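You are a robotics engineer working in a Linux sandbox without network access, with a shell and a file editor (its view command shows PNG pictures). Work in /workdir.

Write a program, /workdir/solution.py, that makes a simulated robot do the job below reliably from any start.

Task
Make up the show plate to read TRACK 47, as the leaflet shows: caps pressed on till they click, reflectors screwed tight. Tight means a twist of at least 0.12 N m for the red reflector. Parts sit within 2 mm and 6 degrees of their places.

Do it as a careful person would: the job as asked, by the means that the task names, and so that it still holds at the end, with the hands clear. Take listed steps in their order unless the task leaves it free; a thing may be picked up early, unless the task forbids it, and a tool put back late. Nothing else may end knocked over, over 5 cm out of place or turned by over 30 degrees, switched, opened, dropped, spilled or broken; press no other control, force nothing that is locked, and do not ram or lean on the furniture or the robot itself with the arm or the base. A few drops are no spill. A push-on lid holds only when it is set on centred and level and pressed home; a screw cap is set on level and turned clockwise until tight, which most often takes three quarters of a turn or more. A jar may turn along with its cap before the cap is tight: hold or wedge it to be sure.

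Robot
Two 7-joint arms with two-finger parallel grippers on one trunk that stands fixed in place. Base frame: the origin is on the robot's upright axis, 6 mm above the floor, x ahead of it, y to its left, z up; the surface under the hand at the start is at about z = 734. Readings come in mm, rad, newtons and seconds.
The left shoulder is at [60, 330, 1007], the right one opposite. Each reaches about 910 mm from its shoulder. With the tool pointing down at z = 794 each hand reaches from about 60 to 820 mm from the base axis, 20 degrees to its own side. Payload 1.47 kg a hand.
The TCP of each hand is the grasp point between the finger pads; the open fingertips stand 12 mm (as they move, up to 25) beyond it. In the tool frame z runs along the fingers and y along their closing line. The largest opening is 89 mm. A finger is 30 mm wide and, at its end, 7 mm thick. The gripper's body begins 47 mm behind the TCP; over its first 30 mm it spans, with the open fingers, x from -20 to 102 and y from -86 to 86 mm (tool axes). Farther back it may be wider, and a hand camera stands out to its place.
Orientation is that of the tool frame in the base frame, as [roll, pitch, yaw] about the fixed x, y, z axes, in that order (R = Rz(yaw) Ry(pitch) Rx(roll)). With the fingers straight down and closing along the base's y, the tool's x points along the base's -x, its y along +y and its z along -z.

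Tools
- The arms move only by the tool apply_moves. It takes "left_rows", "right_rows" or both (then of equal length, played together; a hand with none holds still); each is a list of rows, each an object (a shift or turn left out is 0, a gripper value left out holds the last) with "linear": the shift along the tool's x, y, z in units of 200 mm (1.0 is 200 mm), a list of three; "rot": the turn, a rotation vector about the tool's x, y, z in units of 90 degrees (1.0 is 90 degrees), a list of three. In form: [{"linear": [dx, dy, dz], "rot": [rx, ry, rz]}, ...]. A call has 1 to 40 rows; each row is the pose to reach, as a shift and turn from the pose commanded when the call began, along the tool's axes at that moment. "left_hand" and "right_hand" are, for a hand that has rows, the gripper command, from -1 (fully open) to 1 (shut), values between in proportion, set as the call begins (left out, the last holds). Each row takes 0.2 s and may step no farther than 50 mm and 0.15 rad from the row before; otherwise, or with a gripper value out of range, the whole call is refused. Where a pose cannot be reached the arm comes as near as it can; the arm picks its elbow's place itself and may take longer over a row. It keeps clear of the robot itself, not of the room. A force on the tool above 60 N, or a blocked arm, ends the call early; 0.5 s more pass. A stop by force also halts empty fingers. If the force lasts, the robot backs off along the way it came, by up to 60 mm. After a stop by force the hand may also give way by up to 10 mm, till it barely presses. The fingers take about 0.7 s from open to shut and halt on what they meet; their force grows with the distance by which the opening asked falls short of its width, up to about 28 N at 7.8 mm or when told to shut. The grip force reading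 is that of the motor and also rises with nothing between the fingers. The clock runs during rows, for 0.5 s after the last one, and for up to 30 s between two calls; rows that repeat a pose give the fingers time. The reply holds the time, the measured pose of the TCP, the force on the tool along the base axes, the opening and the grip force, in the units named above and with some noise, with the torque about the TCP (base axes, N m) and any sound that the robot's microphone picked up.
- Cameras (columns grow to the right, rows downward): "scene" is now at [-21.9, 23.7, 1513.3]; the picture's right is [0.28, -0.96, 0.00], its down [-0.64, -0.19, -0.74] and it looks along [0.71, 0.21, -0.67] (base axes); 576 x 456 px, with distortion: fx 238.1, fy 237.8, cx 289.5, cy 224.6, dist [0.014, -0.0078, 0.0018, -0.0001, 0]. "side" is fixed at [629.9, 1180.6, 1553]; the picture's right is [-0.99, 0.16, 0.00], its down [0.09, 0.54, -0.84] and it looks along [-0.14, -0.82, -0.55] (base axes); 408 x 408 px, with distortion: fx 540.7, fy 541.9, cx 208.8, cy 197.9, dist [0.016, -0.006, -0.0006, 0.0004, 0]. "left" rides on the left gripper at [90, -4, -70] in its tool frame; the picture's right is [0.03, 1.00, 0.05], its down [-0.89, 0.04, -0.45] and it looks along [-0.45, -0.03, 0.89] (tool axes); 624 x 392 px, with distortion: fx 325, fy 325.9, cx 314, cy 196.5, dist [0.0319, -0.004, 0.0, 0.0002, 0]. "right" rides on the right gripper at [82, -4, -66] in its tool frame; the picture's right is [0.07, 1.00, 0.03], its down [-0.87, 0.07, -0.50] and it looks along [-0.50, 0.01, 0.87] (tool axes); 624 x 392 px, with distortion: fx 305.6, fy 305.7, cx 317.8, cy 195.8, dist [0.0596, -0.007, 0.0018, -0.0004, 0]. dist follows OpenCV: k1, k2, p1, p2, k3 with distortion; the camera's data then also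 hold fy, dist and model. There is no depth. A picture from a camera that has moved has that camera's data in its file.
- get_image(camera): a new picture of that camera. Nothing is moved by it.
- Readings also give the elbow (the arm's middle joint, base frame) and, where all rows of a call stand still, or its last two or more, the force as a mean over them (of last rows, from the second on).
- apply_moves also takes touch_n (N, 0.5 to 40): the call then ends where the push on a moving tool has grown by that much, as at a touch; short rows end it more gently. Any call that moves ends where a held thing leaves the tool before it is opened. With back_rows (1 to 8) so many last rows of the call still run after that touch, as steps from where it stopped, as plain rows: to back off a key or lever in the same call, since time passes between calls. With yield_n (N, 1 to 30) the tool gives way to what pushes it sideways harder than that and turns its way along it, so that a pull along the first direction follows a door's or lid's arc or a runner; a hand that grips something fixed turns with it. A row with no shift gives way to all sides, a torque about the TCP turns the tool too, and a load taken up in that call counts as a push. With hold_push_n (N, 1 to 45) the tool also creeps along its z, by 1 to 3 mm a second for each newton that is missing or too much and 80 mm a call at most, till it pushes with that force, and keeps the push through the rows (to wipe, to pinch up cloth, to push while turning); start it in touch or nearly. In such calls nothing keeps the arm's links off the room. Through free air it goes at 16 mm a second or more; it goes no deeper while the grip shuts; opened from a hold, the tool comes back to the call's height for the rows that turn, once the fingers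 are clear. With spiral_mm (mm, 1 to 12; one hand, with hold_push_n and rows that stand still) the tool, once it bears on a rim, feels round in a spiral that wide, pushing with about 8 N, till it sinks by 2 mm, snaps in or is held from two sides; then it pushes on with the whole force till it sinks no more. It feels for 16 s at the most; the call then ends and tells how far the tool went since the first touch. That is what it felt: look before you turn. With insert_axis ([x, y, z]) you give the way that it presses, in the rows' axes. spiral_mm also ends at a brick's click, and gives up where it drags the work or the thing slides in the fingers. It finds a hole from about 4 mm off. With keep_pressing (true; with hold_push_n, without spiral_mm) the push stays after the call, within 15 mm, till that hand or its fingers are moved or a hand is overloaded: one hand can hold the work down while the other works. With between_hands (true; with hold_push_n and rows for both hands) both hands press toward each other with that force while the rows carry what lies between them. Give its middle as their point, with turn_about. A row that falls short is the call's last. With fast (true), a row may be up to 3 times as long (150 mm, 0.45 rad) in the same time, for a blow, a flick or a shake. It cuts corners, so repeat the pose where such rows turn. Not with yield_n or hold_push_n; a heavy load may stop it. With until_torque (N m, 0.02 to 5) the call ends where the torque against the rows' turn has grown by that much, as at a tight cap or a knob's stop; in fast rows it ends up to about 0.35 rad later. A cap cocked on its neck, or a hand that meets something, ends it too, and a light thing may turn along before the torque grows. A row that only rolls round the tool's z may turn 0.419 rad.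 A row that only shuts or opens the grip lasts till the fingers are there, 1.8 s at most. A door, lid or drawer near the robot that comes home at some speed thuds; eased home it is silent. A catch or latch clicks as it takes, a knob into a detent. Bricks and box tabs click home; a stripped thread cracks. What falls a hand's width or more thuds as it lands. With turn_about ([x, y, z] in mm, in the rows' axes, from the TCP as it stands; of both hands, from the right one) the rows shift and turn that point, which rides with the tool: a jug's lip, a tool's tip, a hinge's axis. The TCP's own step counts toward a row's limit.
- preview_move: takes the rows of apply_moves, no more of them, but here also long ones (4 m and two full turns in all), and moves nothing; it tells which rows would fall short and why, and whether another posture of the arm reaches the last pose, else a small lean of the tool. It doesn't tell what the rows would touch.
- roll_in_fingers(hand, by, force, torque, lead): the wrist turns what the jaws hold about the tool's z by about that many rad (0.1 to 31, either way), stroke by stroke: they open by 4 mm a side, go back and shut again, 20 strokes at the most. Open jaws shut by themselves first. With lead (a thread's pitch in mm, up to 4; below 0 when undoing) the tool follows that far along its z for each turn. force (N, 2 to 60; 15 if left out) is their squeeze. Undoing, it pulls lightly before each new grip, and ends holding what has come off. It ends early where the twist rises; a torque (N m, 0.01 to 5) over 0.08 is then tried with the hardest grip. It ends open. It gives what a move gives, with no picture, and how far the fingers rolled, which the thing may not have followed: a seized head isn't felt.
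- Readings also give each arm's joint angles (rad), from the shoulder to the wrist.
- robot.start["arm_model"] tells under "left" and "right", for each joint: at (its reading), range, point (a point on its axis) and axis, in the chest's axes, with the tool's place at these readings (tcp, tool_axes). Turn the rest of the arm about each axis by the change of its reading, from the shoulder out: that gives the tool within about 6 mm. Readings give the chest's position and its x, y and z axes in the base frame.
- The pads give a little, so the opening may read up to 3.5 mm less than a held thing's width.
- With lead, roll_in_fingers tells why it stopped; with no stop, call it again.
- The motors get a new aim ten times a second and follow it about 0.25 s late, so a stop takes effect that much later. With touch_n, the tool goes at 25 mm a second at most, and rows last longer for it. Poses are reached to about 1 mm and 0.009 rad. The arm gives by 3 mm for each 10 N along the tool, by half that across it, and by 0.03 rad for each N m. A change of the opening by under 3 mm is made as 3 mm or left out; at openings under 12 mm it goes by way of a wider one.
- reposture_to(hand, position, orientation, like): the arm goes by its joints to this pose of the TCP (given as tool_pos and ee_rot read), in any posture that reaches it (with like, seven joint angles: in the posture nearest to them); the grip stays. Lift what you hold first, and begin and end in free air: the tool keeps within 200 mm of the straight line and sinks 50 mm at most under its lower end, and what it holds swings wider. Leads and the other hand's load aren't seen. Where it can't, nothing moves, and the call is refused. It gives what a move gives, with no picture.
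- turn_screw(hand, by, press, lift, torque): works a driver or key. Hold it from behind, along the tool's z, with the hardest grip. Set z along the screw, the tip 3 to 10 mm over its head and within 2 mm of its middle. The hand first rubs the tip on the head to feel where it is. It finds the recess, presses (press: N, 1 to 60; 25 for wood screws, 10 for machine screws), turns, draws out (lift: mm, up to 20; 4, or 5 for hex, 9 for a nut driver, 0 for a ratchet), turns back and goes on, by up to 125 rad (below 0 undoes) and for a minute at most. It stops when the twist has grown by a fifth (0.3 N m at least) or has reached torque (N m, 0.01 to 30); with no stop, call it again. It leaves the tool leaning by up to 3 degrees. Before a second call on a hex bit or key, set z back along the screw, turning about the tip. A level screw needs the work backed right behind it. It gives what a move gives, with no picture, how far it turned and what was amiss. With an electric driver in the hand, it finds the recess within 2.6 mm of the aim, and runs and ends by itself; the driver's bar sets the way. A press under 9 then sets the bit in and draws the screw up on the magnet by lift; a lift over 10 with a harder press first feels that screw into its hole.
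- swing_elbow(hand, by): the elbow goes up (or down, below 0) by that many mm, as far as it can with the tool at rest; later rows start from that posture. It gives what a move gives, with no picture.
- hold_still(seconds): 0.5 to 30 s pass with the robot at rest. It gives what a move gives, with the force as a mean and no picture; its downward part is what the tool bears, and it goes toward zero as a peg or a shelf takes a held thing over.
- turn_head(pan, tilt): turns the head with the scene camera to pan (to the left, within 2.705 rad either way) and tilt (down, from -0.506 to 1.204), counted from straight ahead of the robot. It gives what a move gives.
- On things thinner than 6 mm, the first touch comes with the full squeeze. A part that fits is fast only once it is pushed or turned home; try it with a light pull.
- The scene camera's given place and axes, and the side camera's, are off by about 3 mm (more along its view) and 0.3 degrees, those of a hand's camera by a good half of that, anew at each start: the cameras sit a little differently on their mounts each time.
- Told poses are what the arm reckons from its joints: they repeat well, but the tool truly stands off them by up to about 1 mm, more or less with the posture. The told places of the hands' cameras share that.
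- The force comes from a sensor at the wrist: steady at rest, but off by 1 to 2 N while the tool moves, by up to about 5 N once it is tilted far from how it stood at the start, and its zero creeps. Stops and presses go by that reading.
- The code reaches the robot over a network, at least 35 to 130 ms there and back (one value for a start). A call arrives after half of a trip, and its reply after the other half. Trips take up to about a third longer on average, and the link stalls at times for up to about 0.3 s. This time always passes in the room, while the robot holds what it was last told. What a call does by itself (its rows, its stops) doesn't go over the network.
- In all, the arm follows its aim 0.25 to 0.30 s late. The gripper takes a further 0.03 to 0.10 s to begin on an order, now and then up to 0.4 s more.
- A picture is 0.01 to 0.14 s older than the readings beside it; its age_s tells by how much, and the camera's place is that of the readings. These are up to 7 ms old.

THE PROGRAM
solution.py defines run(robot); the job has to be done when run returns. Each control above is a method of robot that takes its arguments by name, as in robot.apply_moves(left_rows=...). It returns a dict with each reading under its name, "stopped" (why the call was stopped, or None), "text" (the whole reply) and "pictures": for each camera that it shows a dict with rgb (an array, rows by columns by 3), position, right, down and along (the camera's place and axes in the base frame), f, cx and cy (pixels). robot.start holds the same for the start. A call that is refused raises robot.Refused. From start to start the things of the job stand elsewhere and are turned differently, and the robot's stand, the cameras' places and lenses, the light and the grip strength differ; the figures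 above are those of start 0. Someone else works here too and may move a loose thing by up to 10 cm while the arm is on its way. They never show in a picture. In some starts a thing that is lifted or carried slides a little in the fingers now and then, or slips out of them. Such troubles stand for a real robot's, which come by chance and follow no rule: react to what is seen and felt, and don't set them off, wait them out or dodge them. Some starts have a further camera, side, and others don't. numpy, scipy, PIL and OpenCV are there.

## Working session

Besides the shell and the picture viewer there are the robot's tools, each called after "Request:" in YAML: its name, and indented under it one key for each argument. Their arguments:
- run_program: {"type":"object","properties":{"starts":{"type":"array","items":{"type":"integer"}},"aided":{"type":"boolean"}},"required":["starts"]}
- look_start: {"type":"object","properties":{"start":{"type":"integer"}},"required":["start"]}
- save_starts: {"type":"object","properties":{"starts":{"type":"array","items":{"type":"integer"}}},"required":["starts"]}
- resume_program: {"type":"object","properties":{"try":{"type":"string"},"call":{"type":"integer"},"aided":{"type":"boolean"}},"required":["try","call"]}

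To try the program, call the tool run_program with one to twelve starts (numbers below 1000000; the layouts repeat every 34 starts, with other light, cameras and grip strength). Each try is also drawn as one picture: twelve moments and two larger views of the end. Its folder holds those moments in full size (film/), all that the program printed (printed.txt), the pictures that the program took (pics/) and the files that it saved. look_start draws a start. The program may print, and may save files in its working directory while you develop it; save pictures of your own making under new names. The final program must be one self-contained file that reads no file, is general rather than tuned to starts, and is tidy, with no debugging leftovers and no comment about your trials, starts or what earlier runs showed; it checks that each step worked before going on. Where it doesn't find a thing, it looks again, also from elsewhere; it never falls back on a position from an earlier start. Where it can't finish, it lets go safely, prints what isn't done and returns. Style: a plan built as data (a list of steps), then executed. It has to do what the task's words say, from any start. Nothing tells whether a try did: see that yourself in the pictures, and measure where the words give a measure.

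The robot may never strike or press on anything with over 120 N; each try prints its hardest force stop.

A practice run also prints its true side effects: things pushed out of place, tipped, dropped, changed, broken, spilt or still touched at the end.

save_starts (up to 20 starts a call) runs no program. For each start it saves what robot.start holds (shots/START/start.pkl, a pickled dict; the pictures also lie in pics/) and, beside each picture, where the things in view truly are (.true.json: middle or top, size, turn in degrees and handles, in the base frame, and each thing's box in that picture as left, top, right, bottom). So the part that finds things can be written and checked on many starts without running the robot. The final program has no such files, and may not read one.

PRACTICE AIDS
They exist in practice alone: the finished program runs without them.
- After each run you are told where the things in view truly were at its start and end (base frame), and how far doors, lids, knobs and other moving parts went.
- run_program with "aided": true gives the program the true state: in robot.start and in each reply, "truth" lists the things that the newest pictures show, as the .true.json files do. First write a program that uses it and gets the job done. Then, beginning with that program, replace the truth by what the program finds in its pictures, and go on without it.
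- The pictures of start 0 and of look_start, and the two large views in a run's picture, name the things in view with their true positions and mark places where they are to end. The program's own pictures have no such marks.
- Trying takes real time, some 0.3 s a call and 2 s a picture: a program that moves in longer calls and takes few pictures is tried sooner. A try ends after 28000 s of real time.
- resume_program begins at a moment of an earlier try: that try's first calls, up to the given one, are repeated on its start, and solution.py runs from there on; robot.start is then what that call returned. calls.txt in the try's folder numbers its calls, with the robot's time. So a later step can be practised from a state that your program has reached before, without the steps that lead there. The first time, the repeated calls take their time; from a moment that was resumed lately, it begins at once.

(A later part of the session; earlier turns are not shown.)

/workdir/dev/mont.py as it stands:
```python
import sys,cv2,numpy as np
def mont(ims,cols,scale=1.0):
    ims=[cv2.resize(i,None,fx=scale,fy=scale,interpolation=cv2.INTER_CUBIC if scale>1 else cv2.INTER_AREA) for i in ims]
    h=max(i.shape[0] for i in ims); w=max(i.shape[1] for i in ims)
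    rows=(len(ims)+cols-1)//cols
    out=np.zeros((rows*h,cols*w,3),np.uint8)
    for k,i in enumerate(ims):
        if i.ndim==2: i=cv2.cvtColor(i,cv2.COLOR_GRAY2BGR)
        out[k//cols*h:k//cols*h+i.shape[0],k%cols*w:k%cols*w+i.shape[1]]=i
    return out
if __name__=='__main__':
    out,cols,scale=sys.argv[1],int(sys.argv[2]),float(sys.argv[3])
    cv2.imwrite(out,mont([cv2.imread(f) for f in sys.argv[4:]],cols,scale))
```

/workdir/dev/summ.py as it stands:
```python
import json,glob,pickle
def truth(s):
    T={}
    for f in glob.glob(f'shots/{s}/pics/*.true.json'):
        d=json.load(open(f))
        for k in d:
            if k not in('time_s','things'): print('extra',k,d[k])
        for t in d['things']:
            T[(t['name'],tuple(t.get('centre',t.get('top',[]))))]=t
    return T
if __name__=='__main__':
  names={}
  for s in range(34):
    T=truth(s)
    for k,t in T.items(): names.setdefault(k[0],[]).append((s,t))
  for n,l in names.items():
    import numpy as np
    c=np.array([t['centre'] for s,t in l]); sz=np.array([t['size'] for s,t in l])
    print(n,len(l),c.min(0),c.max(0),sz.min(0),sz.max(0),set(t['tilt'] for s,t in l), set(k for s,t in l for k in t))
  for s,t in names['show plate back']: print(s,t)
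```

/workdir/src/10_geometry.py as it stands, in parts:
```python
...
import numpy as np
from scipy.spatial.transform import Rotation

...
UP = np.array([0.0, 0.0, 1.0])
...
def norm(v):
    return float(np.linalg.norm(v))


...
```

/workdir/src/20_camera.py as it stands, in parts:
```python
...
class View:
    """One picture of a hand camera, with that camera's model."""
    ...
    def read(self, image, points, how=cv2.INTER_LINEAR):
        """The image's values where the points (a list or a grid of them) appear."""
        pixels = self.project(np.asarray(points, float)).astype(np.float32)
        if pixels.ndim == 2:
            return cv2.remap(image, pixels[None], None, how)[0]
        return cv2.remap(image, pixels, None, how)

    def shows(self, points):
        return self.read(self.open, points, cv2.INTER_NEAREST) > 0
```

Request:
run_program:
  starts: [0,1,4,6,8,10,17,24,28,33]
  aided: true

```text
start 0: the program ran to its end; ended at 40 s after 40 calls; force stops 0; side effects: none; picture: runs/009_start0/film.png
truly, at the start (base frame, mm): letter t tile middle [423.0, 358.0, 739.0], turned 104.0 degrees; letter r tile middle [631.0, 284.0, 739.0], turned 98.0 degrees; letter a tile middle [804.0, 339.0, 739.0], turned 137.0 degrees; letter c tile middle [732.0, 221.0, 739.0], turned -62.0 degrees; letter k tile middle [388.0, 266.0, 739.0], turned -17.0 degrees; figure four tile middle [721.0, 305.0, 739.0], turned 77.0 degrees; figure seven tile middle [485.0, 136.0, 739.0], turned 0.0 degrees; clamp rail middle [677.0, 150.0, 739.0], turned -77.0 degrees; clamp rail middle [735.0, 57.0, 739.0], turned -87.0 degrees; black push cap middle [635.0, -195.0, 740.0], turned -51.0 degrees; black push cap middle [683.0, -173.0,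 740.0], turned 31.0 degrees; black push cap middle [866.0, -251.0, 740.0], turned -6.0 degrees; black push cap middle [674.0, -257.0, 740.0], turned -107.0 degrees; red reflector middle [463.0, 15.0, 742.0], turned 4.0 degrees; red reflector middle [663.0, -53.0, 742.0], turned 92.0 degrees; figure one tile middle [520.0, 269.0, 739.0], turned -72.0 degrees
truly, at the end (base frame, mm): letter t tile middle [423.0, 358.0, 739.0], turned 104.0 degrees; letter r tile middle [631.0, 284.0, 739.0], turned 98.0 degrees; letter a tile middle [804.0, 339.0, 739.0], turned 137.0 degrees; letter c tile middle [732.0, 221.0, 739.0], turned -62.0 degrees; letter k tile middle [388.0, 266.0, 739.0], turned -17.0 degrees; figure four tile middle [721.0, 305.0, 739.0], turned 77.0 degrees; figure seven tile middle [485.0, 136.0, 739.0], turned 0.0 degrees; clamp rail middle [677.0, 150.0, 739.0], turned -77.0 degrees; clamp rail middle [735.0, 57.0, 739.0], turned -87.0 degrees; black push cap middle [635.0, -195.0, 740.0], turned -51.0 degrees; black push cap middle [683.0, -173.0, 740.0], turned 31.0 degrees; black push cap middle [866.0, -251.0, 740.0], turned -6.0 degrees; black push cap middle [674.0, -257.0, 740.0], turned -107.0 degrees; red reflector middle [463.0, 15.0, 742.0], turned 4.0 degrees; red reflector middle [663.0, -53.0, 742.0], turned 92.0 degrees; purple bolt pot middle [506.0, 489.0, 762.0], turned -79.0 degrees
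(670, 80, 1010) [ -5.8 106.9   0.2] [ 0.025 -0.001 -0.136]
(540, 80, 1010) [-7.  89.1 -0.1] [ 0.027 -0.003 -0.138]
(540, 240, 1010) [ 0.8 88.8  1.6] [ 0.026 -0.002 -0.129]
(390, 240, 1010) [ 7.9 67.7  3.1] [ 0.028 -0.001 -0.135]
(390, 80, 1010) [-8.2 68.4  0.1] [ 0.027  0.001 -0.136]
(670, -80, 1010) [  -5.7 -107.    -0.2] [-0.024 -0.004  0.133]
(540, -80, 1010) [ -6.4 -89.9   0.3] [-0.024 -0.004  0.133]
(540, -240, 1010) [  0.6 -89.5   1.2] [-0.027 -0.002  0.135]
(390, -240, 1010) [  8.6 -68.8   2.4] [-0.023 -0.004  0.139]
(390, -80, 1010) [ -7.8 -68.4  -0.5] [-0.024 -0.001  0.136]

start 1: the program ran to its end; ended at 47 s after 40 calls; force stops 0; side effects: none; picture: runs/009_start1/film.png
truly, at the start (base frame, mm): letter t tile middle [427.0, 360.0, 736.0], turned 143.0 degrees; letter r tile middle [406.0, 266.0, 736.0], turned 77.0 degrees; letter a tile middle [424.0, 105.0, 736.0], turned -141.0 degrees; letter c tile middle [708.0, 352.0, 736.0], turned -28.0 degrees; letter k tile middle [586.0, 399.0, 736.0], turned 4.0 degrees; figure four tile middle [682.0, 185.0, 736.0], turned -79.0 degrees; figure seven tile middle [738.0, 250.0, 736.0], turned 150.0 degrees; clamp rail middle [665.0, 30.0, 736.0], turned -83.0 degrees; clamp rail middle [763.0, 5.0, 736.0], turned 92.0 degrees; black push cap middle [553.0, -280.0, 737.0], turned -169.0 degrees; black push cap middle [815.0, -238.0, 737.0], turned -152.0 degrees; black push cap middle [698.0, -105.0, 737.0], turned 129.0 degrees; black push cap middle [462.0, -211.0, 737.0], turned 52.0 degrees; red reflector middle [683.0, -345.0, 739.0], turned 37.0 degrees; red reflector middle [580.0, -225.0, 739.0], turned 152.0 degrees; show plate back middle [585.0, 10.0, 746.0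], turned -90.0 degrees
truly, at the end (base frame, mm): letter t tile middle [427.0, 360.0, 736.0], turned 143.0 degrees; letter r tile middle [406.0, 266.0, 736.0], turned 77.0 degrees; letter a tile middle [424.0, 105.0, 736.0], turned -141.0 degrees; letter c tile middle [708.0, 352.0, 736.0], turned -28.0 degrees; letter k tile middle [586.0, 399.0, 736.0], turned 4.0 degrees; figure four tile middle [682.0, 185.0, 736.0], turned -79.0 degrees; figure seven tile middle [738.0, 250.0, 736.0], turned 150.0 degrees; clamp rail middle [665.0, 30.0, 736.0], turned -83.0 degrees; clamp rail middle [763.0, 5.0, 736.0], turned 92.0 degrees; black push cap middle [553.0, -280.0, 737.0], turned -169.0 degrees; black push cap middle [698.0, -105.0, 737.0], turned 129.0 degrees; black push cap middle [462.0, -211.0, 737.0], turned 52.0 degrees; red reflector middle [683.0, -345.0, 739.0], turned 37.0 degrees; red reflector middle [580.0, -225.0, 739.0], turned 152.0 degrees; purple bolt pot middle [521.0, 436.0, 758.0], turned -139.0 degrees; gold bolt pot middle [503.0, 553.0, 758.0], turned 18.0 degrees
(670, 80, 1010) [ -6.1 107.1  -0.3] [ 0.027 -0.002 -0.138]
(540, 80, 1010) [-7.  89.  -0.4] [ 0.027 -0.004 -0.138]
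(540, 240, 1010) [ 0.2 88.8  0.6] [ 0.028 -0.004 -0.134]
(390, 240, 1010) [ 7.8 68.2  3. ] [ 0.027 -0.001 -0.138]
(390, 80, 1010) [-8.7 68.7 -0.1] [ 0.026  0.001 -0.142]
(670, -80, 1010) [ -3.8 -95.9   0.3] [-0.024 -0.006  0.124]
(540, -80, 1010) [ -5.  -80.2   0.5] [-0.024 -0.006  0.124]
(540, -240, 1010) [  1.8 -80.5   2.2] [-0.023 -0.006  0.118]
(390, -240, 1010) [  7.9 -61.1   4.2] [-0.022 -0.004  0.122]
(390, -80, 1010) [ -6.1 -61.    1.2] [-0.025 -0.01   0.122]

start 4: the program ran to its end; ended at 41 s after 40 calls; force stops 0; side effects: none; picture: runs/009_start4/film.png
truly, at the start (base frame, mm): letter t tile middle [460.0, 150.0, 746.0], turned -42.0 degrees; letter r tile middle [691.0, 156.0, 746.0], turned 121.0 degrees; letter a tile middle [691.0, 310.0, 746.0], turned -3.0 degrees; letter c tile middle [736.0, 116.0, 746.0], turned -119.0 degrees; letter k tile middle [524.0, 308.0, 746.0], turned -36.0 degrees; figure four tile middle [770.0, -2.0, 746.0], turned -160.0 degrees; figure seven tile middle [859.0, 164.0, 746.0], turned -162.0 degrees; clamp rail middle [543.0, -125.0, 746.0], turned 85.0 degrees; clamp rail middle [768.0, -160.0, 746.0], turned -56.0 degrees; black push cap middle [609.0, -323.0, 747.0], turned -5.0 degrees; black push cap middle [463.0, -422.0, 747.0], turned -72.0 degrees; black push cap middle [713.0, -443.0, 747.0], turned 41.0 degrees; black push cap middle [443.0, -305.0, 747.0], turned 86.0 degrees; red reflector middle [699.0, -377.0, 750.0], turned 106.0 degrees; red reflector middle [669.0, -473.0, 750.0], turned 131.0 degrees; figure one tile middle [575.0, 123.0, 746.0], turned -129.0 degrees
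truly, at the end (base frame, mm): letter t tile middle [460.0, 150.0, 746.0], turned -42.0 degrees; letter r tile middle [691.0, 156.0, 746.0], turned 121.0 degrees; letter a tile middle [691.0, 310.0, 746.0], turned -3.0 degrees; letter c tile middle [736.0, 116.0, 746.0], turned -119.0 degrees; letter k tile middle [524.0, 308.0, 746.0], turned -36.0 degrees; figure four tile middle [770.0, -2.0, 746.0], turned -160.0 degrees; figure seven tile middle [859.0, 164.0, 746.0], turned -162.0 degrees; clamp rail middle [543.0, -125.0, 746.0], turned 85.0 degrees; clamp rail middle [768.0, -160.0, 746.0], turned -56.0 degrees; black push cap middle [609.0, -323.0, 747.0], turned -5.0 degrees; black push cap middle [463.0, -422.0, 747.0], turned -72.0 degrees; black push cap middle [713.0, -443.0, 747.0], turned 41.0 degrees; black push cap middle [443.0, -305.0, 747.0], turned 86.0 degrees; red reflector middle [699.0, -377.0, 750.0], turned 106.0 degrees; red reflector middle [669.0, -473.0, 750.0], turned 131.0 degrees; gold bolt pot middle [539.0, 457.0, 768.0], turned 36.0 degrees
(670, 80, 1010) [-3.7 96.8  0.8] [ 0.024 -0.003 -0.123]
(540, 80, 1010) [-5.1 80.7  1.3] [ 0.024 -0.003 -0.123]
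(540, 240, 1010) [ 1.4 80.7  2.7] [ 0.026 -0.004 -0.123]
(390, 240, 1010) [ 7.6 61.6  4.4] [ 0.023 -0.008 -0.119]
(390, 80, 1010) [-6.2 61.8  1.4] [ 0.024 -0.002 -0.121]
(670, -80, 1010) [-5.400e+00 -1.055e+02  1.000e-01] [-0.021 -0.004  0.136]
(540, -80, 1010) [ -6.6 -88.2   0.3] [-0.019 -0.003  0.136]
(540, -240, 1010) [  0.4 -88.2   1.5] [-0.025 -0.003  0.128]
(390, -240, 1010) [  7.4 -67.6   3.3] [-0.027 -0.002  0.138]
(390, -80, 1010) [ -7.6 -67.5   0.1] [-0.026 -0.008  0.135]

start 6: the program ran to its end; ended at 44 s after 40 calls; force stops 0; side effects: none; picture: runs/009_start6/film.png
truly, at the start (base frame, mm): letter t tile middle [594.0, 393.0, 751.0], turned 114.0 degrees; letter r tile middle [455.0, 300.0, 751.0], turned -114.0 degrees; letter a tile middle [763.0, 403.0, 751.0], turned -40.0 degrees; letter c tile middle [735.0, 280.0, 751.0], turned 115.0 degrees; letter k tile middle [828.0, 348.0, 751.0], turned -47.0 degrees; figure four tile middle [668.0, 217.0, 751.0], turned -75.0 degrees; figure seven tile middle [570.0, 223.0, 751.0], turned -35.0 degrees; clamp rail middle [763.0, 93.0, 752.0], turned -102.0 degrees; clamp rail middle [829.0, 138.0, 752.0], turned -83.0 degrees; black push cap middle [551.0, 75.0, 752.0], turned -178.0 degrees; black push cap middle [632.0, -223.0, 752.0], turned 161.0 degrees; black push cap middle [520.0, -108.0, 752.0], turned -166.0 degrees; black push cap middle [659.0, -339.0, 752.0], turned 51.0 degrees; red reflector middle [722.0, -235.0, 755.0], turned 143.0 degrees; red reflector middle [702.0, -160.0, 755.0], turned -74.0 degrees; show plate back middle [653.0, 26.0, 762.0], turned -89.0 degrees
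truly, at the end (base frame, mm): letter t tile middle [594.0, 393.0, 751.0], turned 114.0 degrees; letter r tile middle [455.0, 300.0, 751.0], turned -114.0 degrees; letter a tile middle [763.0, 403.0, 751.0], turned -40.0 degrees; letter c tile middle [735.0, 280.0, 751.0], turned 115.0 degrees; letter k tile middle [828.0, 348.0, 751.0], turned -47.0 degrees; figure four tile middle [668.0, 217.0, 751.0], turned -75.0 degrees; figure seven tile middle [570.0, 223.0, 751.0], turned -35.0 degrees; clamp rail middle [763.0, 93.0, 752.0], turned -102.0 degrees; clamp rail middle [829.0, 138.0, 752.0], turned -83.0 degrees; black push cap middle [551.0, 75.0, 752.0], turned -178.0 degrees; black push cap middle [632.0, -223.0, 752.0], turned 161.0 degrees; black push cap middle [520.0, -108.0, 752.0], turned -166.0 degrees; black push cap middle [659.0, -339.0, 752.0], turned 51.0 degrees; red reflector middle [722.0, -235.0, 755.0], turned 143.0 degrees; red reflector middle [702.0, -160.0, 755.0], turned -74.0 degrees; purple bolt pot middle [581.0, 495.0, 776.0], turned -116.0 degrees
(670, 80, 1010) [-6.200e+00  1.065e+02  1.000e-01] [ 0.019 -0.006 -0.136]
(540, 80, 1010) [-7.1 88.7  0.3] [ 0.02  -0.001 -0.136]
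(540, 240, 1010) [ 0.1 88.9  0.9] [ 0.027 -0.001 -0.135]
(390, 240, 1010) [ 7.3 68.2  3.3] [ 0.027 -0.001 -0.136]
(390, 80, 1010) [-8.7 68.2  0.2] [ 0.027 -0.001 -0.14 ]
(670, -80, 1010) [  -5.7 -106.8   -0.5] [-0.026 -0.002  0.138]
(540, -80, 1010) [ -6.9 -89.1  -0.5] [-0.026 -0.002  0.14 ]
(540, -240, 1010) [  0.5 -89.1   0.7] [-0.026 -0.002  0.133]
(390, -240, 1010) [  7.4 -68.2   3. ] [-0.025 -0.003  0.141]
(390, -80, 1010) [ -8.4 -68.4  -0.5] [-0.026 -0.002  0.132]

start 8: the program ran to its end; ended at 41 s after 40 calls; force stops 0; side effects: none; picture: runs/009_start8/film.png
truly, at the start (base frame, mm): letter t tile middle [569.0, 216.0, 753.0], turned -123.0 degrees; letter r tile middle [481.0, 84.0, 753.0], turned 103.0 degrees; letter a tile middle [706.0, 294.0, 753.0], turned 84.0 degrees; letter c tile middle [668.0, 377.0, 753.0], turned 31.0 degrees; letter k tile middle [424.0, 327.0, 753.0], turned -83.0 degrees; figure four tile middle [544.0, 424.0, 753.0], turned -54.0 degrees; figure seven tile middle [812.0, 302.0, 753.0], turned 45.0 degrees; clamp rail middle [661.0, -78.0, 753.0], turned -95.0 degrees; clamp rail middle [716.0, -2.0, 753.0], turned -103.0 degrees; black push cap middle [480.0, -72.0, 754.0], turned 107.0 degrees; black push cap middle [447.0, -20.0, 754.0], turned -146.0 degrees; black push cap middle [656.0, -306.0, 754.0], turned 27.0 degrees; black push cap middle [465.0, -251.0, 754.0], turned -133.0 degrees; red reflector middle [527.0, -189.0, 756.0], turned -95.0 degrees; red reflector middle [565.0, -336.0, 756.0], turned 48.0 degrees; figure one tile middle [523.0, 319.0, 753.0], turned -147.0 degrees
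truly, at the end (base frame, mm): letter t tile middle [569.0, 216.0, 753.0], turned -123.0 degrees; letter r tile middle [481.0, 84.0, 753.0], turned 103.0 degrees; letter a tile middle [706.0, 294.0, 753.0], turned 84.0 degrees; letter c tile middle [668.0, 377.0, 753.0], turned 31.0 degrees; letter k tile middle [424.0, 327.0, 753.0], turned -83.0 degrees; figure four tile middle [544.0, 424.0, 753.0], turned -54.0 degrees; figure seven tile middle [812.0, 302.0, 753.0], turned 45.0 degrees; clamp rail middle [661.0, -78.0, 753.0], turned -95.0 degrees; clamp rail middle [716.0, -2.0, 753.0], turned -103.0 degrees; black push cap middle [480.0, -72.0, 754.0], turned 107.0 degrees; black push cap middle [447.0, -20.0, 754.0], turned -146.0 degrees; black push cap middle [656.0, -306.0, 754.0], turned 27.0 degrees; black push cap middle [465.0, -251.0, 754.0], turned -133.0 degrees; red reflector middle [527.0, -189.0, 756.0], turned -95.0 degrees; red reflector middle [565.0, -336.0, 756.0], turned 48.0 degrees; gold bolt pot middle [497.0, 550.0, 776.0], turned 19.0 degrees
(670, 80, 1010) [-4.7 96.7  0.2] [ 0.021 -0.01  -0.124]
(540, 80, 1010) [-5.1 80.5  1.3] [ 0.021 -0.01  -0.125]
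(540, 240, 1010) [ 1.4 80.5  2.8] [ 0.026 -0.001 -0.116]
(390, 240, 1010) [ 8.1 61.7  4.3] [ 0.026 -0.006 -0.125]
(390, 80, 1010) [-6.1 61.9  1.8] [ 0.024 -0.003 -0.12 ]
(670, -80, 1010) [  -4.7 -107.2   -0.7] [-0.024 -0.001  0.138]
(540, -80, 1010) [ -6.  -89.5  -0.3] [-0.024 -0.001  0.138]
(540, -240, 1010) [  1.5 -89.4   0.3] [-0.024 -0.002  0.133]
(390, -240, 1010) [  8.7 -67.8   2.4] [-0.024 -0.001  0.136]
(390, -80, 1010) [ -7.2 -68.3  -0.9] [-0.021  0.002  0.14 ]

start 10: the program ran to its end; ended at 42 s after 40 calls; force stops 0; side effects: none; picture: runs/009_start10/film.png
truly, at the start (base frame, mm): letter t tile middle [683.0, 71.0, 750.0], turned 15.0 degrees; letter r tile middle [421.0, 205.0, 750.0], turned 60.0 degrees; letter a tile middle [439.0, -49.0, 750.0], turned -3.0 degrees; letter c tile middle [682.0, 160.0, 750.0], turned -67.0 degrees; letter k tile middle [513.0, -138.0, 750.0], turned 2.0 degrees; figure four tile middle [854.0, 221.0, 750.0], turned -169.0 degrees; figure seven tile middle [763.0, 188.0, 750.0], turned -45.0 degrees; clamp rail middle [742.0, -103.0, 750.0], turned -103.0 degrees; clamp rail middle [690.0, -419.0, 750.0], turned 71.0 degrees; black push cap middle [509.0, -324.0, 751.0], turned 55.0 degrees; black push cap middle [622.0, -491.0, 751.0], turned 3.0 degrees; black push cap middle [571.0, -459.0, 751.0], turned -140.0 degrees; black push cap middle [747.0, -264.0, 751.0], turned 4.0 degrees; red reflector middle [451.0, -179.0, 754.0], turned -128.0 degrees; red reflector middle [649.0, -318.0, 754.0], turned 32.0 degrees; figure one tile middle [550.0, 153.0, 750.0], turned -147.0 degrees
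truly, at the end (base frame, mm): letter t tile middle [683.0, 71.0, 750.0], turned 15.0 degrees; letter r tile middle [421.0, 205.0, 750.0], turned 60.0 degrees; letter a tile middle [439.0, -49.0, 750.0], turned -3.0 degrees; letter c tile middle [682.0, 160.0, 750.0], turned -67.0 degrees; letter k tile middle [513.0, -138.0, 750.0], turned 2.0 degrees; figure four tile middle [854.0, 221.0, 750.0], turned -169.0 degrees; figure seven tile middle [763.0, 188.0, 750.0], turned -45.0 degrees; clamp rail middle [742.0, -103.0, 750.0], turned -103.0 degrees; clamp rail middle [690.0, -419.0, 750.0], turned 71.0 degrees; black push cap middle [509.0, -324.0, 751.0], turned 55.0 degrees; black push cap middle [622.0, -491.0, 751.0], turned 3.0 degrees; black push cap middle [571.0, -459.0, 751.0], turned -140.0 degrees; black push cap middle [747.0, -264.0, 751.0], turned 4.0 degrees; red reflector middle [451.0, -179.0, 754.0], turned -128.0 degrees; red reflector middle [649.0, -318.0, 754.0], turned 32.0 degrees; gold bolt pot middle [508.0, 436.0, 775.0], turned -61.0 degrees
(670, 80, 1010) [-6.100e+00  1.068e+02  1.000e-01] [ 0.026 -0.003 -0.133]
(540, 80, 1010) [-6.6 89.1 -0.3] [ 0.028 -0.001 -0.133]
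(540, 240, 1010) [ 0.5 89.1  1.1] [ 0.023 -0.004 -0.134]
(390, 240, 1010) [ 7.5 67.9  3.3] [ 0.022 -0.006 -0.134]
(390, 80, 1010) [-8.7 68.1 -0.4] [ 0.025 -0.001 -0.138]
(670, -80, 1010) [ -4.2 -95.9   0.8] [-0.024 -0.002  0.122]
(540, -80, 1010) [ -5.4 -80.4   1. ] [-0.024 -0.004  0.122]
(540, -240, 1010) [  1.1 -80.4   2.2] [-0.024 -0.004  0.12 ]
(390, -240, 1010) [  8.  -61.6   4.5] [-0.027 -0.006  0.125]
(390, -80, 1010) [ -6.1 -61.4   1. ] [-0.024 -0.004  0.122]

start 17: the program ran to its end; ended at 42 s after 40 calls; force stops 0; side effects: none; picture: runs/009_start17/film.png
truly, at the start (base frame, mm): letter t tile middle [724.0, 332.0, 738.0], turned -127.0 degrees; letter r tile middle [700.0, 157.0, 738.0], turned -133.0 degrees; letter a tile middle [608.0, 137.0, 738.0], turned -90.0 degrees; letter c tile middle [508.0, 14.0, 738.0], turned 171.0 degrees; letter k tile middle [375.0, 171.0, 738.0], turned 53.0 degrees; figure four tile middle [456.0, 76.0, 738.0], turned -119.0 degrees; figure seven tile middle [728.0, 246.0, 738.0], turned -1.0 degrees; clamp rail middle [825.0, -266.0, 738.0], turned 103.0 degrees; clamp rail middle [768.0, 31.0, 738.0], turned -81.0 degrees; black push cap middle [471.0, -197.0, 739.0], turned -15.0 degrees; black push cap middle [467.0, -143.0, 739.0], turned -118.0 degrees; black push cap middle [706.0, -99.0, 739.0], turned 80.0 degrees; black push cap middle [795.0, -149.0, 739.0], turned 110.0 degrees; red reflector middle [688.0, -206.0, 742.0], turned -17.0 degrees; red reflector middle [449.0, -83.0, 742.0], turned -130.0 degrees; figure one tile middle [530.0, 197.0, 738.0], turned -56.0 degrees
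truly, at the end (base frame, mm): letter t tile middle [724.0, 332.0, 738.0], turned -127.0 degrees; letter r tile middle [700.0, 157.0, 738.0], turned -133.0 degrees; letter a tile middle [608.0, 137.0, 738.0], turned -90.0 degrees; letter c tile middle [508.0, 14.0, 738.0], turned 171.0 degrees; letter k tile middle [375.0, 171.0, 738.0], turned 53.0 degrees; figure four tile middle [456.0, 76.0, 738.0], turned -119.0 degrees; figure seven tile middle [728.0, 246.0, 738.0], turned -1.0 degrees; clamp rail middle [825.0, -266.0, 738.0], turned 103.0 degrees; clamp rail middle [768.0, 31.0, 738.0], turned -81.0 degrees; black push cap middle [471.0, -197.0, 739.0], turned -15.0 degrees; black push cap middle [467.0, -143.0, 739.0], turned -118.0 degrees; black push cap middle [706.0, -99.0, 739.0], turned 80.0 degrees; black push cap middle [795.0, -149.0, 739.0], turned 110.0 degrees; red reflector middle [688.0, -206.0, 742.0], turned -17.0 degrees; red reflector middle [449.0, -83.0, 742.0], turned -130.0 degrees; purple bolt pot middle [515.0, 412.0, 763.0], turned -53.0 degrees
(670, 80, 1010) [ -5.7 106.7  -0.6] [ 0.024 -0.004 -0.135]
(540, 80, 1010) [-7.  89.2  0. ] [ 0.024 -0.003 -0.135]
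(540, 240, 1010) [ 0.6 88.6  1.1] [ 0.025 -0.004 -0.135]
(390, 240, 1010) [ 7.4 68.1  3.1] [ 0.023 -0.002 -0.138]
(390, 80, 1010) [-7.9 68.6  0.4] [ 0.028  0.001 -0.136]
(670, -80, 1010) [ -4.  -96.8   0.1] [-0.024 -0.006  0.124]
(540, -80, 1010) [ -5.3 -80.9   1.3] [-0.024 -0.006  0.124]
(540, -240, 1010) [  1.2 -80.8   2.1] [-0.026 -0.008  0.121]
(390, -240, 1010) [  7.7 -61.5   4.9] [-0.024 -0.008  0.124]
(390, -80, 1010) [ -6.  -61.3   1.5] [-0.019 -0.006  0.12 ]

start 24: the program ran to its end; ended at 42 s after 40 calls; force stops 0; side effects: none; picture: runs/009_start24/film.png
truly, at the start (base frame, mm): letter t tile middle [851.0, 68.0, 736.0], turned 50.0 degrees; letter r tile middle [710.0, 27.0, 736.0], turned 137.0 degrees; letter a tile middle [498.0, 293.0, 736.0], turned -22.0 degrees; letter c tile middle [650.0, 70.0, 736.0], turned -57.0 degrees; letter k tile middle [760.0, 127.0, 736.0], turned 87.0 degrees; figure four tile middle [479.0, 185.0, 736.0], turned 122.0 degrees; figure seven tile middle [619.0, 309.0, 736.0], turned 79.0 degrees; clamp rail middle [653.0, -107.0, 736.0], turned -85.0 degrees; clamp rail middle [711.0, -144.0, 736.0], turned 95.0 degrees; black push cap middle [436.0, -256.0, 737.0], turned -93.0 degrees; black push cap middle [521.0, -351.0, 737.0], turned 102.0 degrees; black push cap middle [414.0, -207.0, 737.0], turned -75.0 degrees; black push cap middle [567.0, -316.0, 737.0], turned -95.0 degrees; red reflector middle [485.0, -289.0, 739.0], turned 179.0 degrees; red reflector middle [441.0, -141.0, 739.0], turned -13.0 degrees; figure one tile middle [503.0, 120.0, 736.0], turned -76.0 degrees
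truly, at the end (base frame, mm): letter t tile middle [851.0, 68.0, 736.0], turned 50.0 degrees; letter r tile middle [710.0, 27.0, 736.0], turned 137.0 degrees; letter a tile middle [498.0, 293.0, 736.0], turned -22.0 degrees; letter c tile middle [650.0, 70.0, 736.0], turned -57.0 degrees; letter k tile middle [760.0, 127.0, 736.0], turned 87.0 degrees; figure four tile middle [479.0, 185.0, 736.0], turned 122.0 degrees; figure seven tile middle [619.0, 309.0, 736.0], turned 79.0 degrees; clamp rail middle [653.0, -107.0, 736.0], turned -85.0 degrees; clamp rail middle [711.0, -144.0, 736.0], turned 95.0 degrees; black push cap middle [436.0, -256.0, 737.0], turned -93.0 degrees; black push cap middle [521.0, -351.0, 737.0], turned 102.0 degrees; black push cap middle [414.0, -207.0, 737.0], turned -75.0 degrees; black push cap middle [567.0, -316.0, 737.0], turned -95.0 degrees; red reflector middle [485.0, -289.0, 739.0], turned 179.0 degrees; red reflector middle [441.0, -141.0, 739.0], turned -13.0 degrees; gold bolt pot middle [507.0, 436.0, 761.0], turned 9.0 degrees
(670, 80, 1010) [ -4.9 106.9  -0.2] [ 0.025 -0.001 -0.14 ]
(540, 80, 1010) [-5.8 89.9  0.3] [ 0.025 -0.001 -0.14 ]
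(540, 240, 1010) [ 1.5 89.5  1.1] [ 0.026 -0.003 -0.13 ]
(390, 240, 1010) [ 8.3 67.8  3.2] [ 0.023  0.003 -0.134]
(390, 80, 1010) [-7.2 68.4 -0.2] [ 0.027  0.001 -0.134]
(670, -80, 1010) [ -3.4 -96.9   0.6] [-0.022 -0.006  0.12 ]
(540, -80, 1010) [ -4.8 -80.8   0.6] [-0.024 -0.008  0.12 ]
(540, -240, 1010) [  1.9 -80.7   2. ] [-0.023 -0.006  0.116]
(390, -240, 1010) [  7.7 -61.6   4.5] [-0.024 -0.004  0.122]
(390, -80, 1010) [ -6.1 -61.7   1.6] [-0.019 -0.002  0.122]

start 28: the program ran to its end; ended at 41 s after 40 calls; force stops 0; side effects: none; picture: runs/009_start28/film.png
truly, at the start (base frame, mm): letter t tile middle [442.0, -84.0, 741.0], turned 179.0 degrees; letter r tile middle [742.0, 55.0, 741.0], turned -10.0 degrees; letter a tile middle [582.0, 213.0, 741.0], turned 30.0 degrees; letter c tile middle [694.0, 232.0, 741.0], turned 76.0 degrees; letter k tile middle [453.0, 48.0, 741.0], turned 37.0 degrees; figure four tile middle [740.0, -30.0, 741.0], turned -139.0 degrees; figure seven tile middle [647.0, 56.0, 741.0], turned -35.0 degrees; clamp rail middle [700.0, -522.0, 742.0], turned 131.0 degrees; clamp rail middle [496.0, -248.0, 742.0], turned -85.0 degrees; black push cap middle [725.0, -262.0, 742.0], turned -91.0 degrees; black push cap middle [473.0, -411.0, 742.0], turned 154.0 degrees; black push cap middle [692.0, -340.0, 742.0], turned 116.0 degrees; black push cap middle [445.0, -176.0, 742.0], turned -89.0 degrees; red reflector middle [780.0, -113.0, 745.0], turned 165.0 degrees; red reflector middle [764.0, -332.0, 745.0], turned 57.0 degrees; show plate back middle [610.0, -177.0, 752.0], turned -85.0 degrees
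truly, at the end (base frame, mm): letter t tile middle [442.0, -84.0, 741.0], turned 179.0 degrees; letter r tile middle [742.0, 55.0, 741.0], turned -10.0 degrees; letter a tile middle [582.0, 213.0, 741.0], turned 30.0 degrees; letter c tile middle [694.0, 232.0, 741.0], turned 76.0 degrees; letter k tile middle [453.0, 48.0, 741.0], turned 37.0 degrees; figure four tile middle [740.0, -30.0, 741.0], turned -139.0 degrees; figure seven tile middle [647.0, 56.0, 741.0], turned -35.0 degrees; clamp rail middle [700.0, -522.0, 742.0], turned 131.0 degrees; clamp rail middle [496.0, -248.0, 742.0], turned -85.0 degrees; black push cap middle [725.0, -262.0, 742.0], turned -91.0 degrees; black push cap middle [473.0, -411.0, 742.0], turned 154.0 degrees; black push cap middle [692.0, -340.0, 742.0], turned 116.0 degrees; black push cap middle [445.0, -176.0, 742.0], turned -89.0 degrees; red reflector middle [780.0, -113.0, 745.0], turned 165.0 degrees; red reflector middle [764.0, -332.0, 745.0], turned 57.0 degrees; gold bolt pot middle [462.0, 392.0, 766.0], turned 36.0 degrees
(670, 80, 1010) [ -5.5 106.5  -0.8] [ 0.027 -0.004 -0.138]
(540, 80, 1010) [-7.2 89.2 -0.7] [ 0.029 -0.003 -0.138]
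(540, 240, 1010) [ 0.3 89.   1.2] [ 0.022 -0.001 -0.137]
(390, 240, 1010) [ 7.1 68.1  3. ] [ 0.02  -0.001 -0.138]
(390, 80, 1010) [-8.1 69.  -0.2] [ 0.028 -0.004 -0.133]
(670, -80, 1010) [  -5.7 -106.4    0.4] [-0.026 -0.004  0.133]
(540, -80, 1010) [ -6.4 -89.4   0.6] [-0.026 -0.004  0.135]
(540, -240, 1010) [  0.9 -89.2   1.4] [-0.026 -0.002  0.132]
(390, -240, 1010) [  8.1 -67.5   2.8] [-0.026 -0.001  0.133]
(390, -80, 1010) [ -8.2 -68.4   0. ] [-0.025 -0.002  0.137]

start 33: the program ran to its end; ended at 43 s after 40 calls; force stops 0; side effects: none; picture: runs/009_start33/film.png
truly, at the start (base frame, mm): letter t tile middle [484.0, 116.0, 752.0], turned -45.0 degrees; letter r tile middle [830.0, 275.0, 752.0], turned -159.0 degrees; letter a tile middle [749.0, 46.0, 752.0], turned -46.0 degrees; letter c tile middle [573.0, 117.0, 752.0], turned -87.0 degrees; letter k tile middle [868.0, 150.0, 752.0], turned 75.0 degrees; figure four tile middle [700.0, 176.0, 752.0], turned 122.0 degrees; figure seven tile middle [495.0, -92.0, 752.0], turned -16.0 degrees; clamp rail middle [726.0, -189.0, 753.0], turned 86.0 degrees; clamp rail middle [777.0, -116.0, 753.0], turned -90.0 degrees; black push cap middle [641.0, -321.0, 753.0], turned 167.0 degrees; black push cap middle [619.0, -495.0, 753.0], turned -78.0 degrees; black push cap middle [698.0, -327.0, 753.0], turned 83.0 degrees; black push cap middle [426.0, -288.0, 753.0], turned 145.0 degrees; red reflector middle [635.0, -370.0, 756.0], turned 158.0 degrees; red reflector middle [573.0, -384.0, 756.0], turned 136.0 degrees; gold bolt pot middle [605.0, 490.0, 774.0], turned -19.0 degrees
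truly, at the end (base frame, mm): letter t tile middle [484.0, 116.0, 752.0], turned -45.0 degrees; letter r tile middle [830.0, 275.0, 752.0], turned -159.0 degrees; letter a tile middle [749.0, 46.0, 752.0], turned -46.0 degrees; letter c tile middle [573.0, 117.0, 752.0], turned -87.0 degrees; letter k tile middle [868.0, 150.0, 752.0], turned 75.0 degrees; figure four tile middle [700.0, 176.0, 752.0], turned 122.0 degrees; figure seven tile middle [495.0, -92.0, 752.0], turned -16.0 degrees; clamp rail middle [726.0, -189.0, 753.0], turned 86.0 degrees; clamp rail middle [777.0, -116.0, 753.0], turned -90.0 degrees; black push cap middle [641.0, -321.0, 753.0], turned 167.0 degrees; black push cap middle [619.0, -495.0, 753.0], turned -78.0 degrees; black push cap middle [698.0, -327.0, 753.0], turned 83.0 degrees; black push cap middle [426.0, -288.0, 753.0], turned 145.0 degrees; red reflector middle [635.0, -370.0, 756.0], turned 158.0 degrees; red reflector middle [573.0, -384.0, 756.0], turned 136.0 degrees; purple bolt pot middle [609.0, 413.0, 774.0], turned -99.0 degrees
(670, 80, 1010) [ -4.4 106.7   0.3] [ 0.018 -0.002 -0.136]
(540, 80, 1010) [-6.5 89.2  0.3] [ 0.02  -0.002 -0.138]
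(540, 240, 1010) [ 1.1 89.4  2.4] [ 0.029 -0.004 -0.135]
(390, 240, 1010) [ 8.8 68.3  3.9] [ 0.022 -0.004 -0.138]
(390, 80, 1010) [-7.4 68.7  1.1] [ 0.021 -0.004 -0.135]
(670, -80, 1010) [  -5.7 -107.1   -0.7] [-0.025 -0.002  0.138]
(540, -80, 1010) [ -7.  -89.   -0.2] [-0.027 -0.001  0.138]
(540, -240, 1010) [  0.4 -89.2   0.9] [-0.026 -0.002  0.134]
(390, -240, 1010) [  7.4 -67.9   3. ] [-0.027  0.001  0.138]
(390, -80, 1010) [ -8.1 -68.2   0. ] [-0.027 -0.008  0.14 ]
```

```bash
cd /workdir
cat > src/40_search.py <<'E'
# ---------------------------------------------------------------- finding things

def relief(views, heights):
    """Points on everything with visible edges, found by sweeping a level plane through the views."""
    half = np.array([[0.5, 0, -0.25], [0, 0.5, -0.25], [0, 0, 1]])

    def shrunk(view, image):
        return cv2.resize(cv2.undistort(image, view.lens, view.dist), None, fx=0.5, fy=0.5,
                          interpolation=cv2.INTER_AREA)

    def from_plane(view, z):
        return half @ view.lens @ view.frame[:3, :3].T @ np.c_[np.eye(3)[:, :2], UP * z - view.eye]

    def mean(image):
        return cv2.blur(image, (7, 7))

    images = [shrunk(view, np.log(view.grey + 20) - 4.5) for view in views]
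    masks = [cv2.erode(np.uint8(shrunk(view, view.open * 255) == 255), np.ones((7, 7))) for view in views]
    clouds = []
    for view, image, mask in zip(views, images, masks):
        size = image.shape[::-1]
        level = mean(image)
        contrast = np.sqrt(np.maximum(mean(image * image) - level ** 2, 1e-6))
        slope = np.hypot(cv2.Sobel(image, cv2.CV_32F, 1, 0), cv2.Sobel(image, cv2.CV_32F, 0, 1)) / 8
        chosen = np.nonzero((slope > 0.05) & (slope > 0.5 * contrast) & (mask > 0))
        others = np.argsort([norm(other.eye - view.eye) for other in views])[1:7]
        scores = []
        for z in heights:
            matches = []
            for k in others:
                warp = from_plane(view, z) @ np.linalg.inv(from_plane(views[k], z))
                other = cv2.warpPerspective(images[k], warp, size)
                usable = cv2.warpPerspective(masks[k], warp, size, flags=cv2.INTER_NEAREST)[chosen]
                other_level = mean(other)[chosen]
                spread = np.sqrt(np.maximum(mean(other * other)[chosen] - other_level ** 2, 1e-6))
                shared = mean(other * image)[chosen] - other_level * level[chosen]
                matches.append(usable * shared / contrast[chosen] / np.maximum(spread, 0.6 * contrast[chosen]))
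            scores.append(np.sort(matches, axis=0)[-3:].mean(0))
        scores = np.array(scores)
        best = heights[scores.argmax(0)]
        rival = np.where(np.abs(heights[:, None] - best) > 12, scores, 0).max(0)
        sure = (scores.max(0) > 0.85) & (scores.max(0) > rival + 0.1)
        rays = np.c_[chosen[1], chosen[0], np.ones(len(best))] @ np.linalg.inv(half @ view.lens).T
        rays = rays @ view.frame[:3, :3].T
        sure &= rays[:, 2] < -0.2
        clouds.append(view.eye + rays[sure] * ((best[sure] - view.eye[2]) / rays[sure, 2])[:, None])
    points = np.vstack(clouds)
    witnesses = sum(cKDTree(cloud).query(points, distance_upper_bound=7)[0] < 7 for cloud in clouds if len(cloud))
    points = points[witnesses >= 3]
    return points[np.unique(np.round(points / 5), axis=0, return_index=True)[1]]
E
sed -i 's/^from scipy.spatial.transform import Rotation/from scipy.spatial import cKDTree\nfrom scipy.spatial.transform import Rotation/' src/10_geometry.py
cat > dev/env.py <<'E'
import glob,pickle,sys,time,os,json
sys.path.insert(0,'/workdir/dev'); os.chdir('/workdir')
for f in sorted(glob.glob('/workdir/src/*.py')): exec(compile(open(f).read(),f,'exec'))
from mont import mont
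from summ import truth
np.set_printoptions(precision=2,suppress=True,linewidth=170)
def table_of(s): return np.mean([t['foot_top_z'][0] for k,t in truth(s).items() if 'plate' not in k[0]])
def mosaic(V,z,res=1.0):
    X,Y=np.meshgrid(np.arange(1100,200,-res),np.arange(750,-750,-res),indexing='ij'); P=np.stack([X,Y,np.full_like(X,z,dtype=float)],-1)
    out=np.zeros(P.shape,np.uint8); best=np.full(X.shape,1e9)
    for v in V:
        d=np.linalg.norm(P-v.eye-[40,0,0],axis=-1); m=v.shows(P)&(d<best); out[m]=v.read(v.rgb,P)[m][:,::-1]; best[m]=d[m]
    return out
E
cat > dev/t1.py <<'E'
from env import *
ims=[]
for s in (0,6,24,33):
    V=[View(p,m,o,np.zeros(6)) for h,p,m,o in pickle.load(open(f'runs/009_start{s}/survey.pkl','rb'))]
    z=table_of(s); t=time.time(); C=relief(V,1080-1/np.linspace(1/365,1/130,110)); print(len(C),time.time()-t,C[:,2].max()-z)
    im=mosaic(V,z,1.75)
    for p in C[np.argsort(C[:,2])]:
        if p[2]-z>18: cv2.circle(im,(int((750-p[1])/1.75),int((1100-p[0])/1.75)),1,cv2.applyColorMap(np.uint8([[min(255,(p[2]-z)*1.6)]]),cv2.COLORMAP_JET)[0,0].tolist(),-1)
    ims.append(im)
cv2.imwrite('dev/m1.png',mont(ims,2))
E
python3 dev/t1.py
```

```text
4740 12.534822940826416 110.10262257696695
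3675 11.597954750061035 66.57238883143748
6343 12.270833015441895 122.80056855455939
3150 11.203283786773682 55.45505768714793
```

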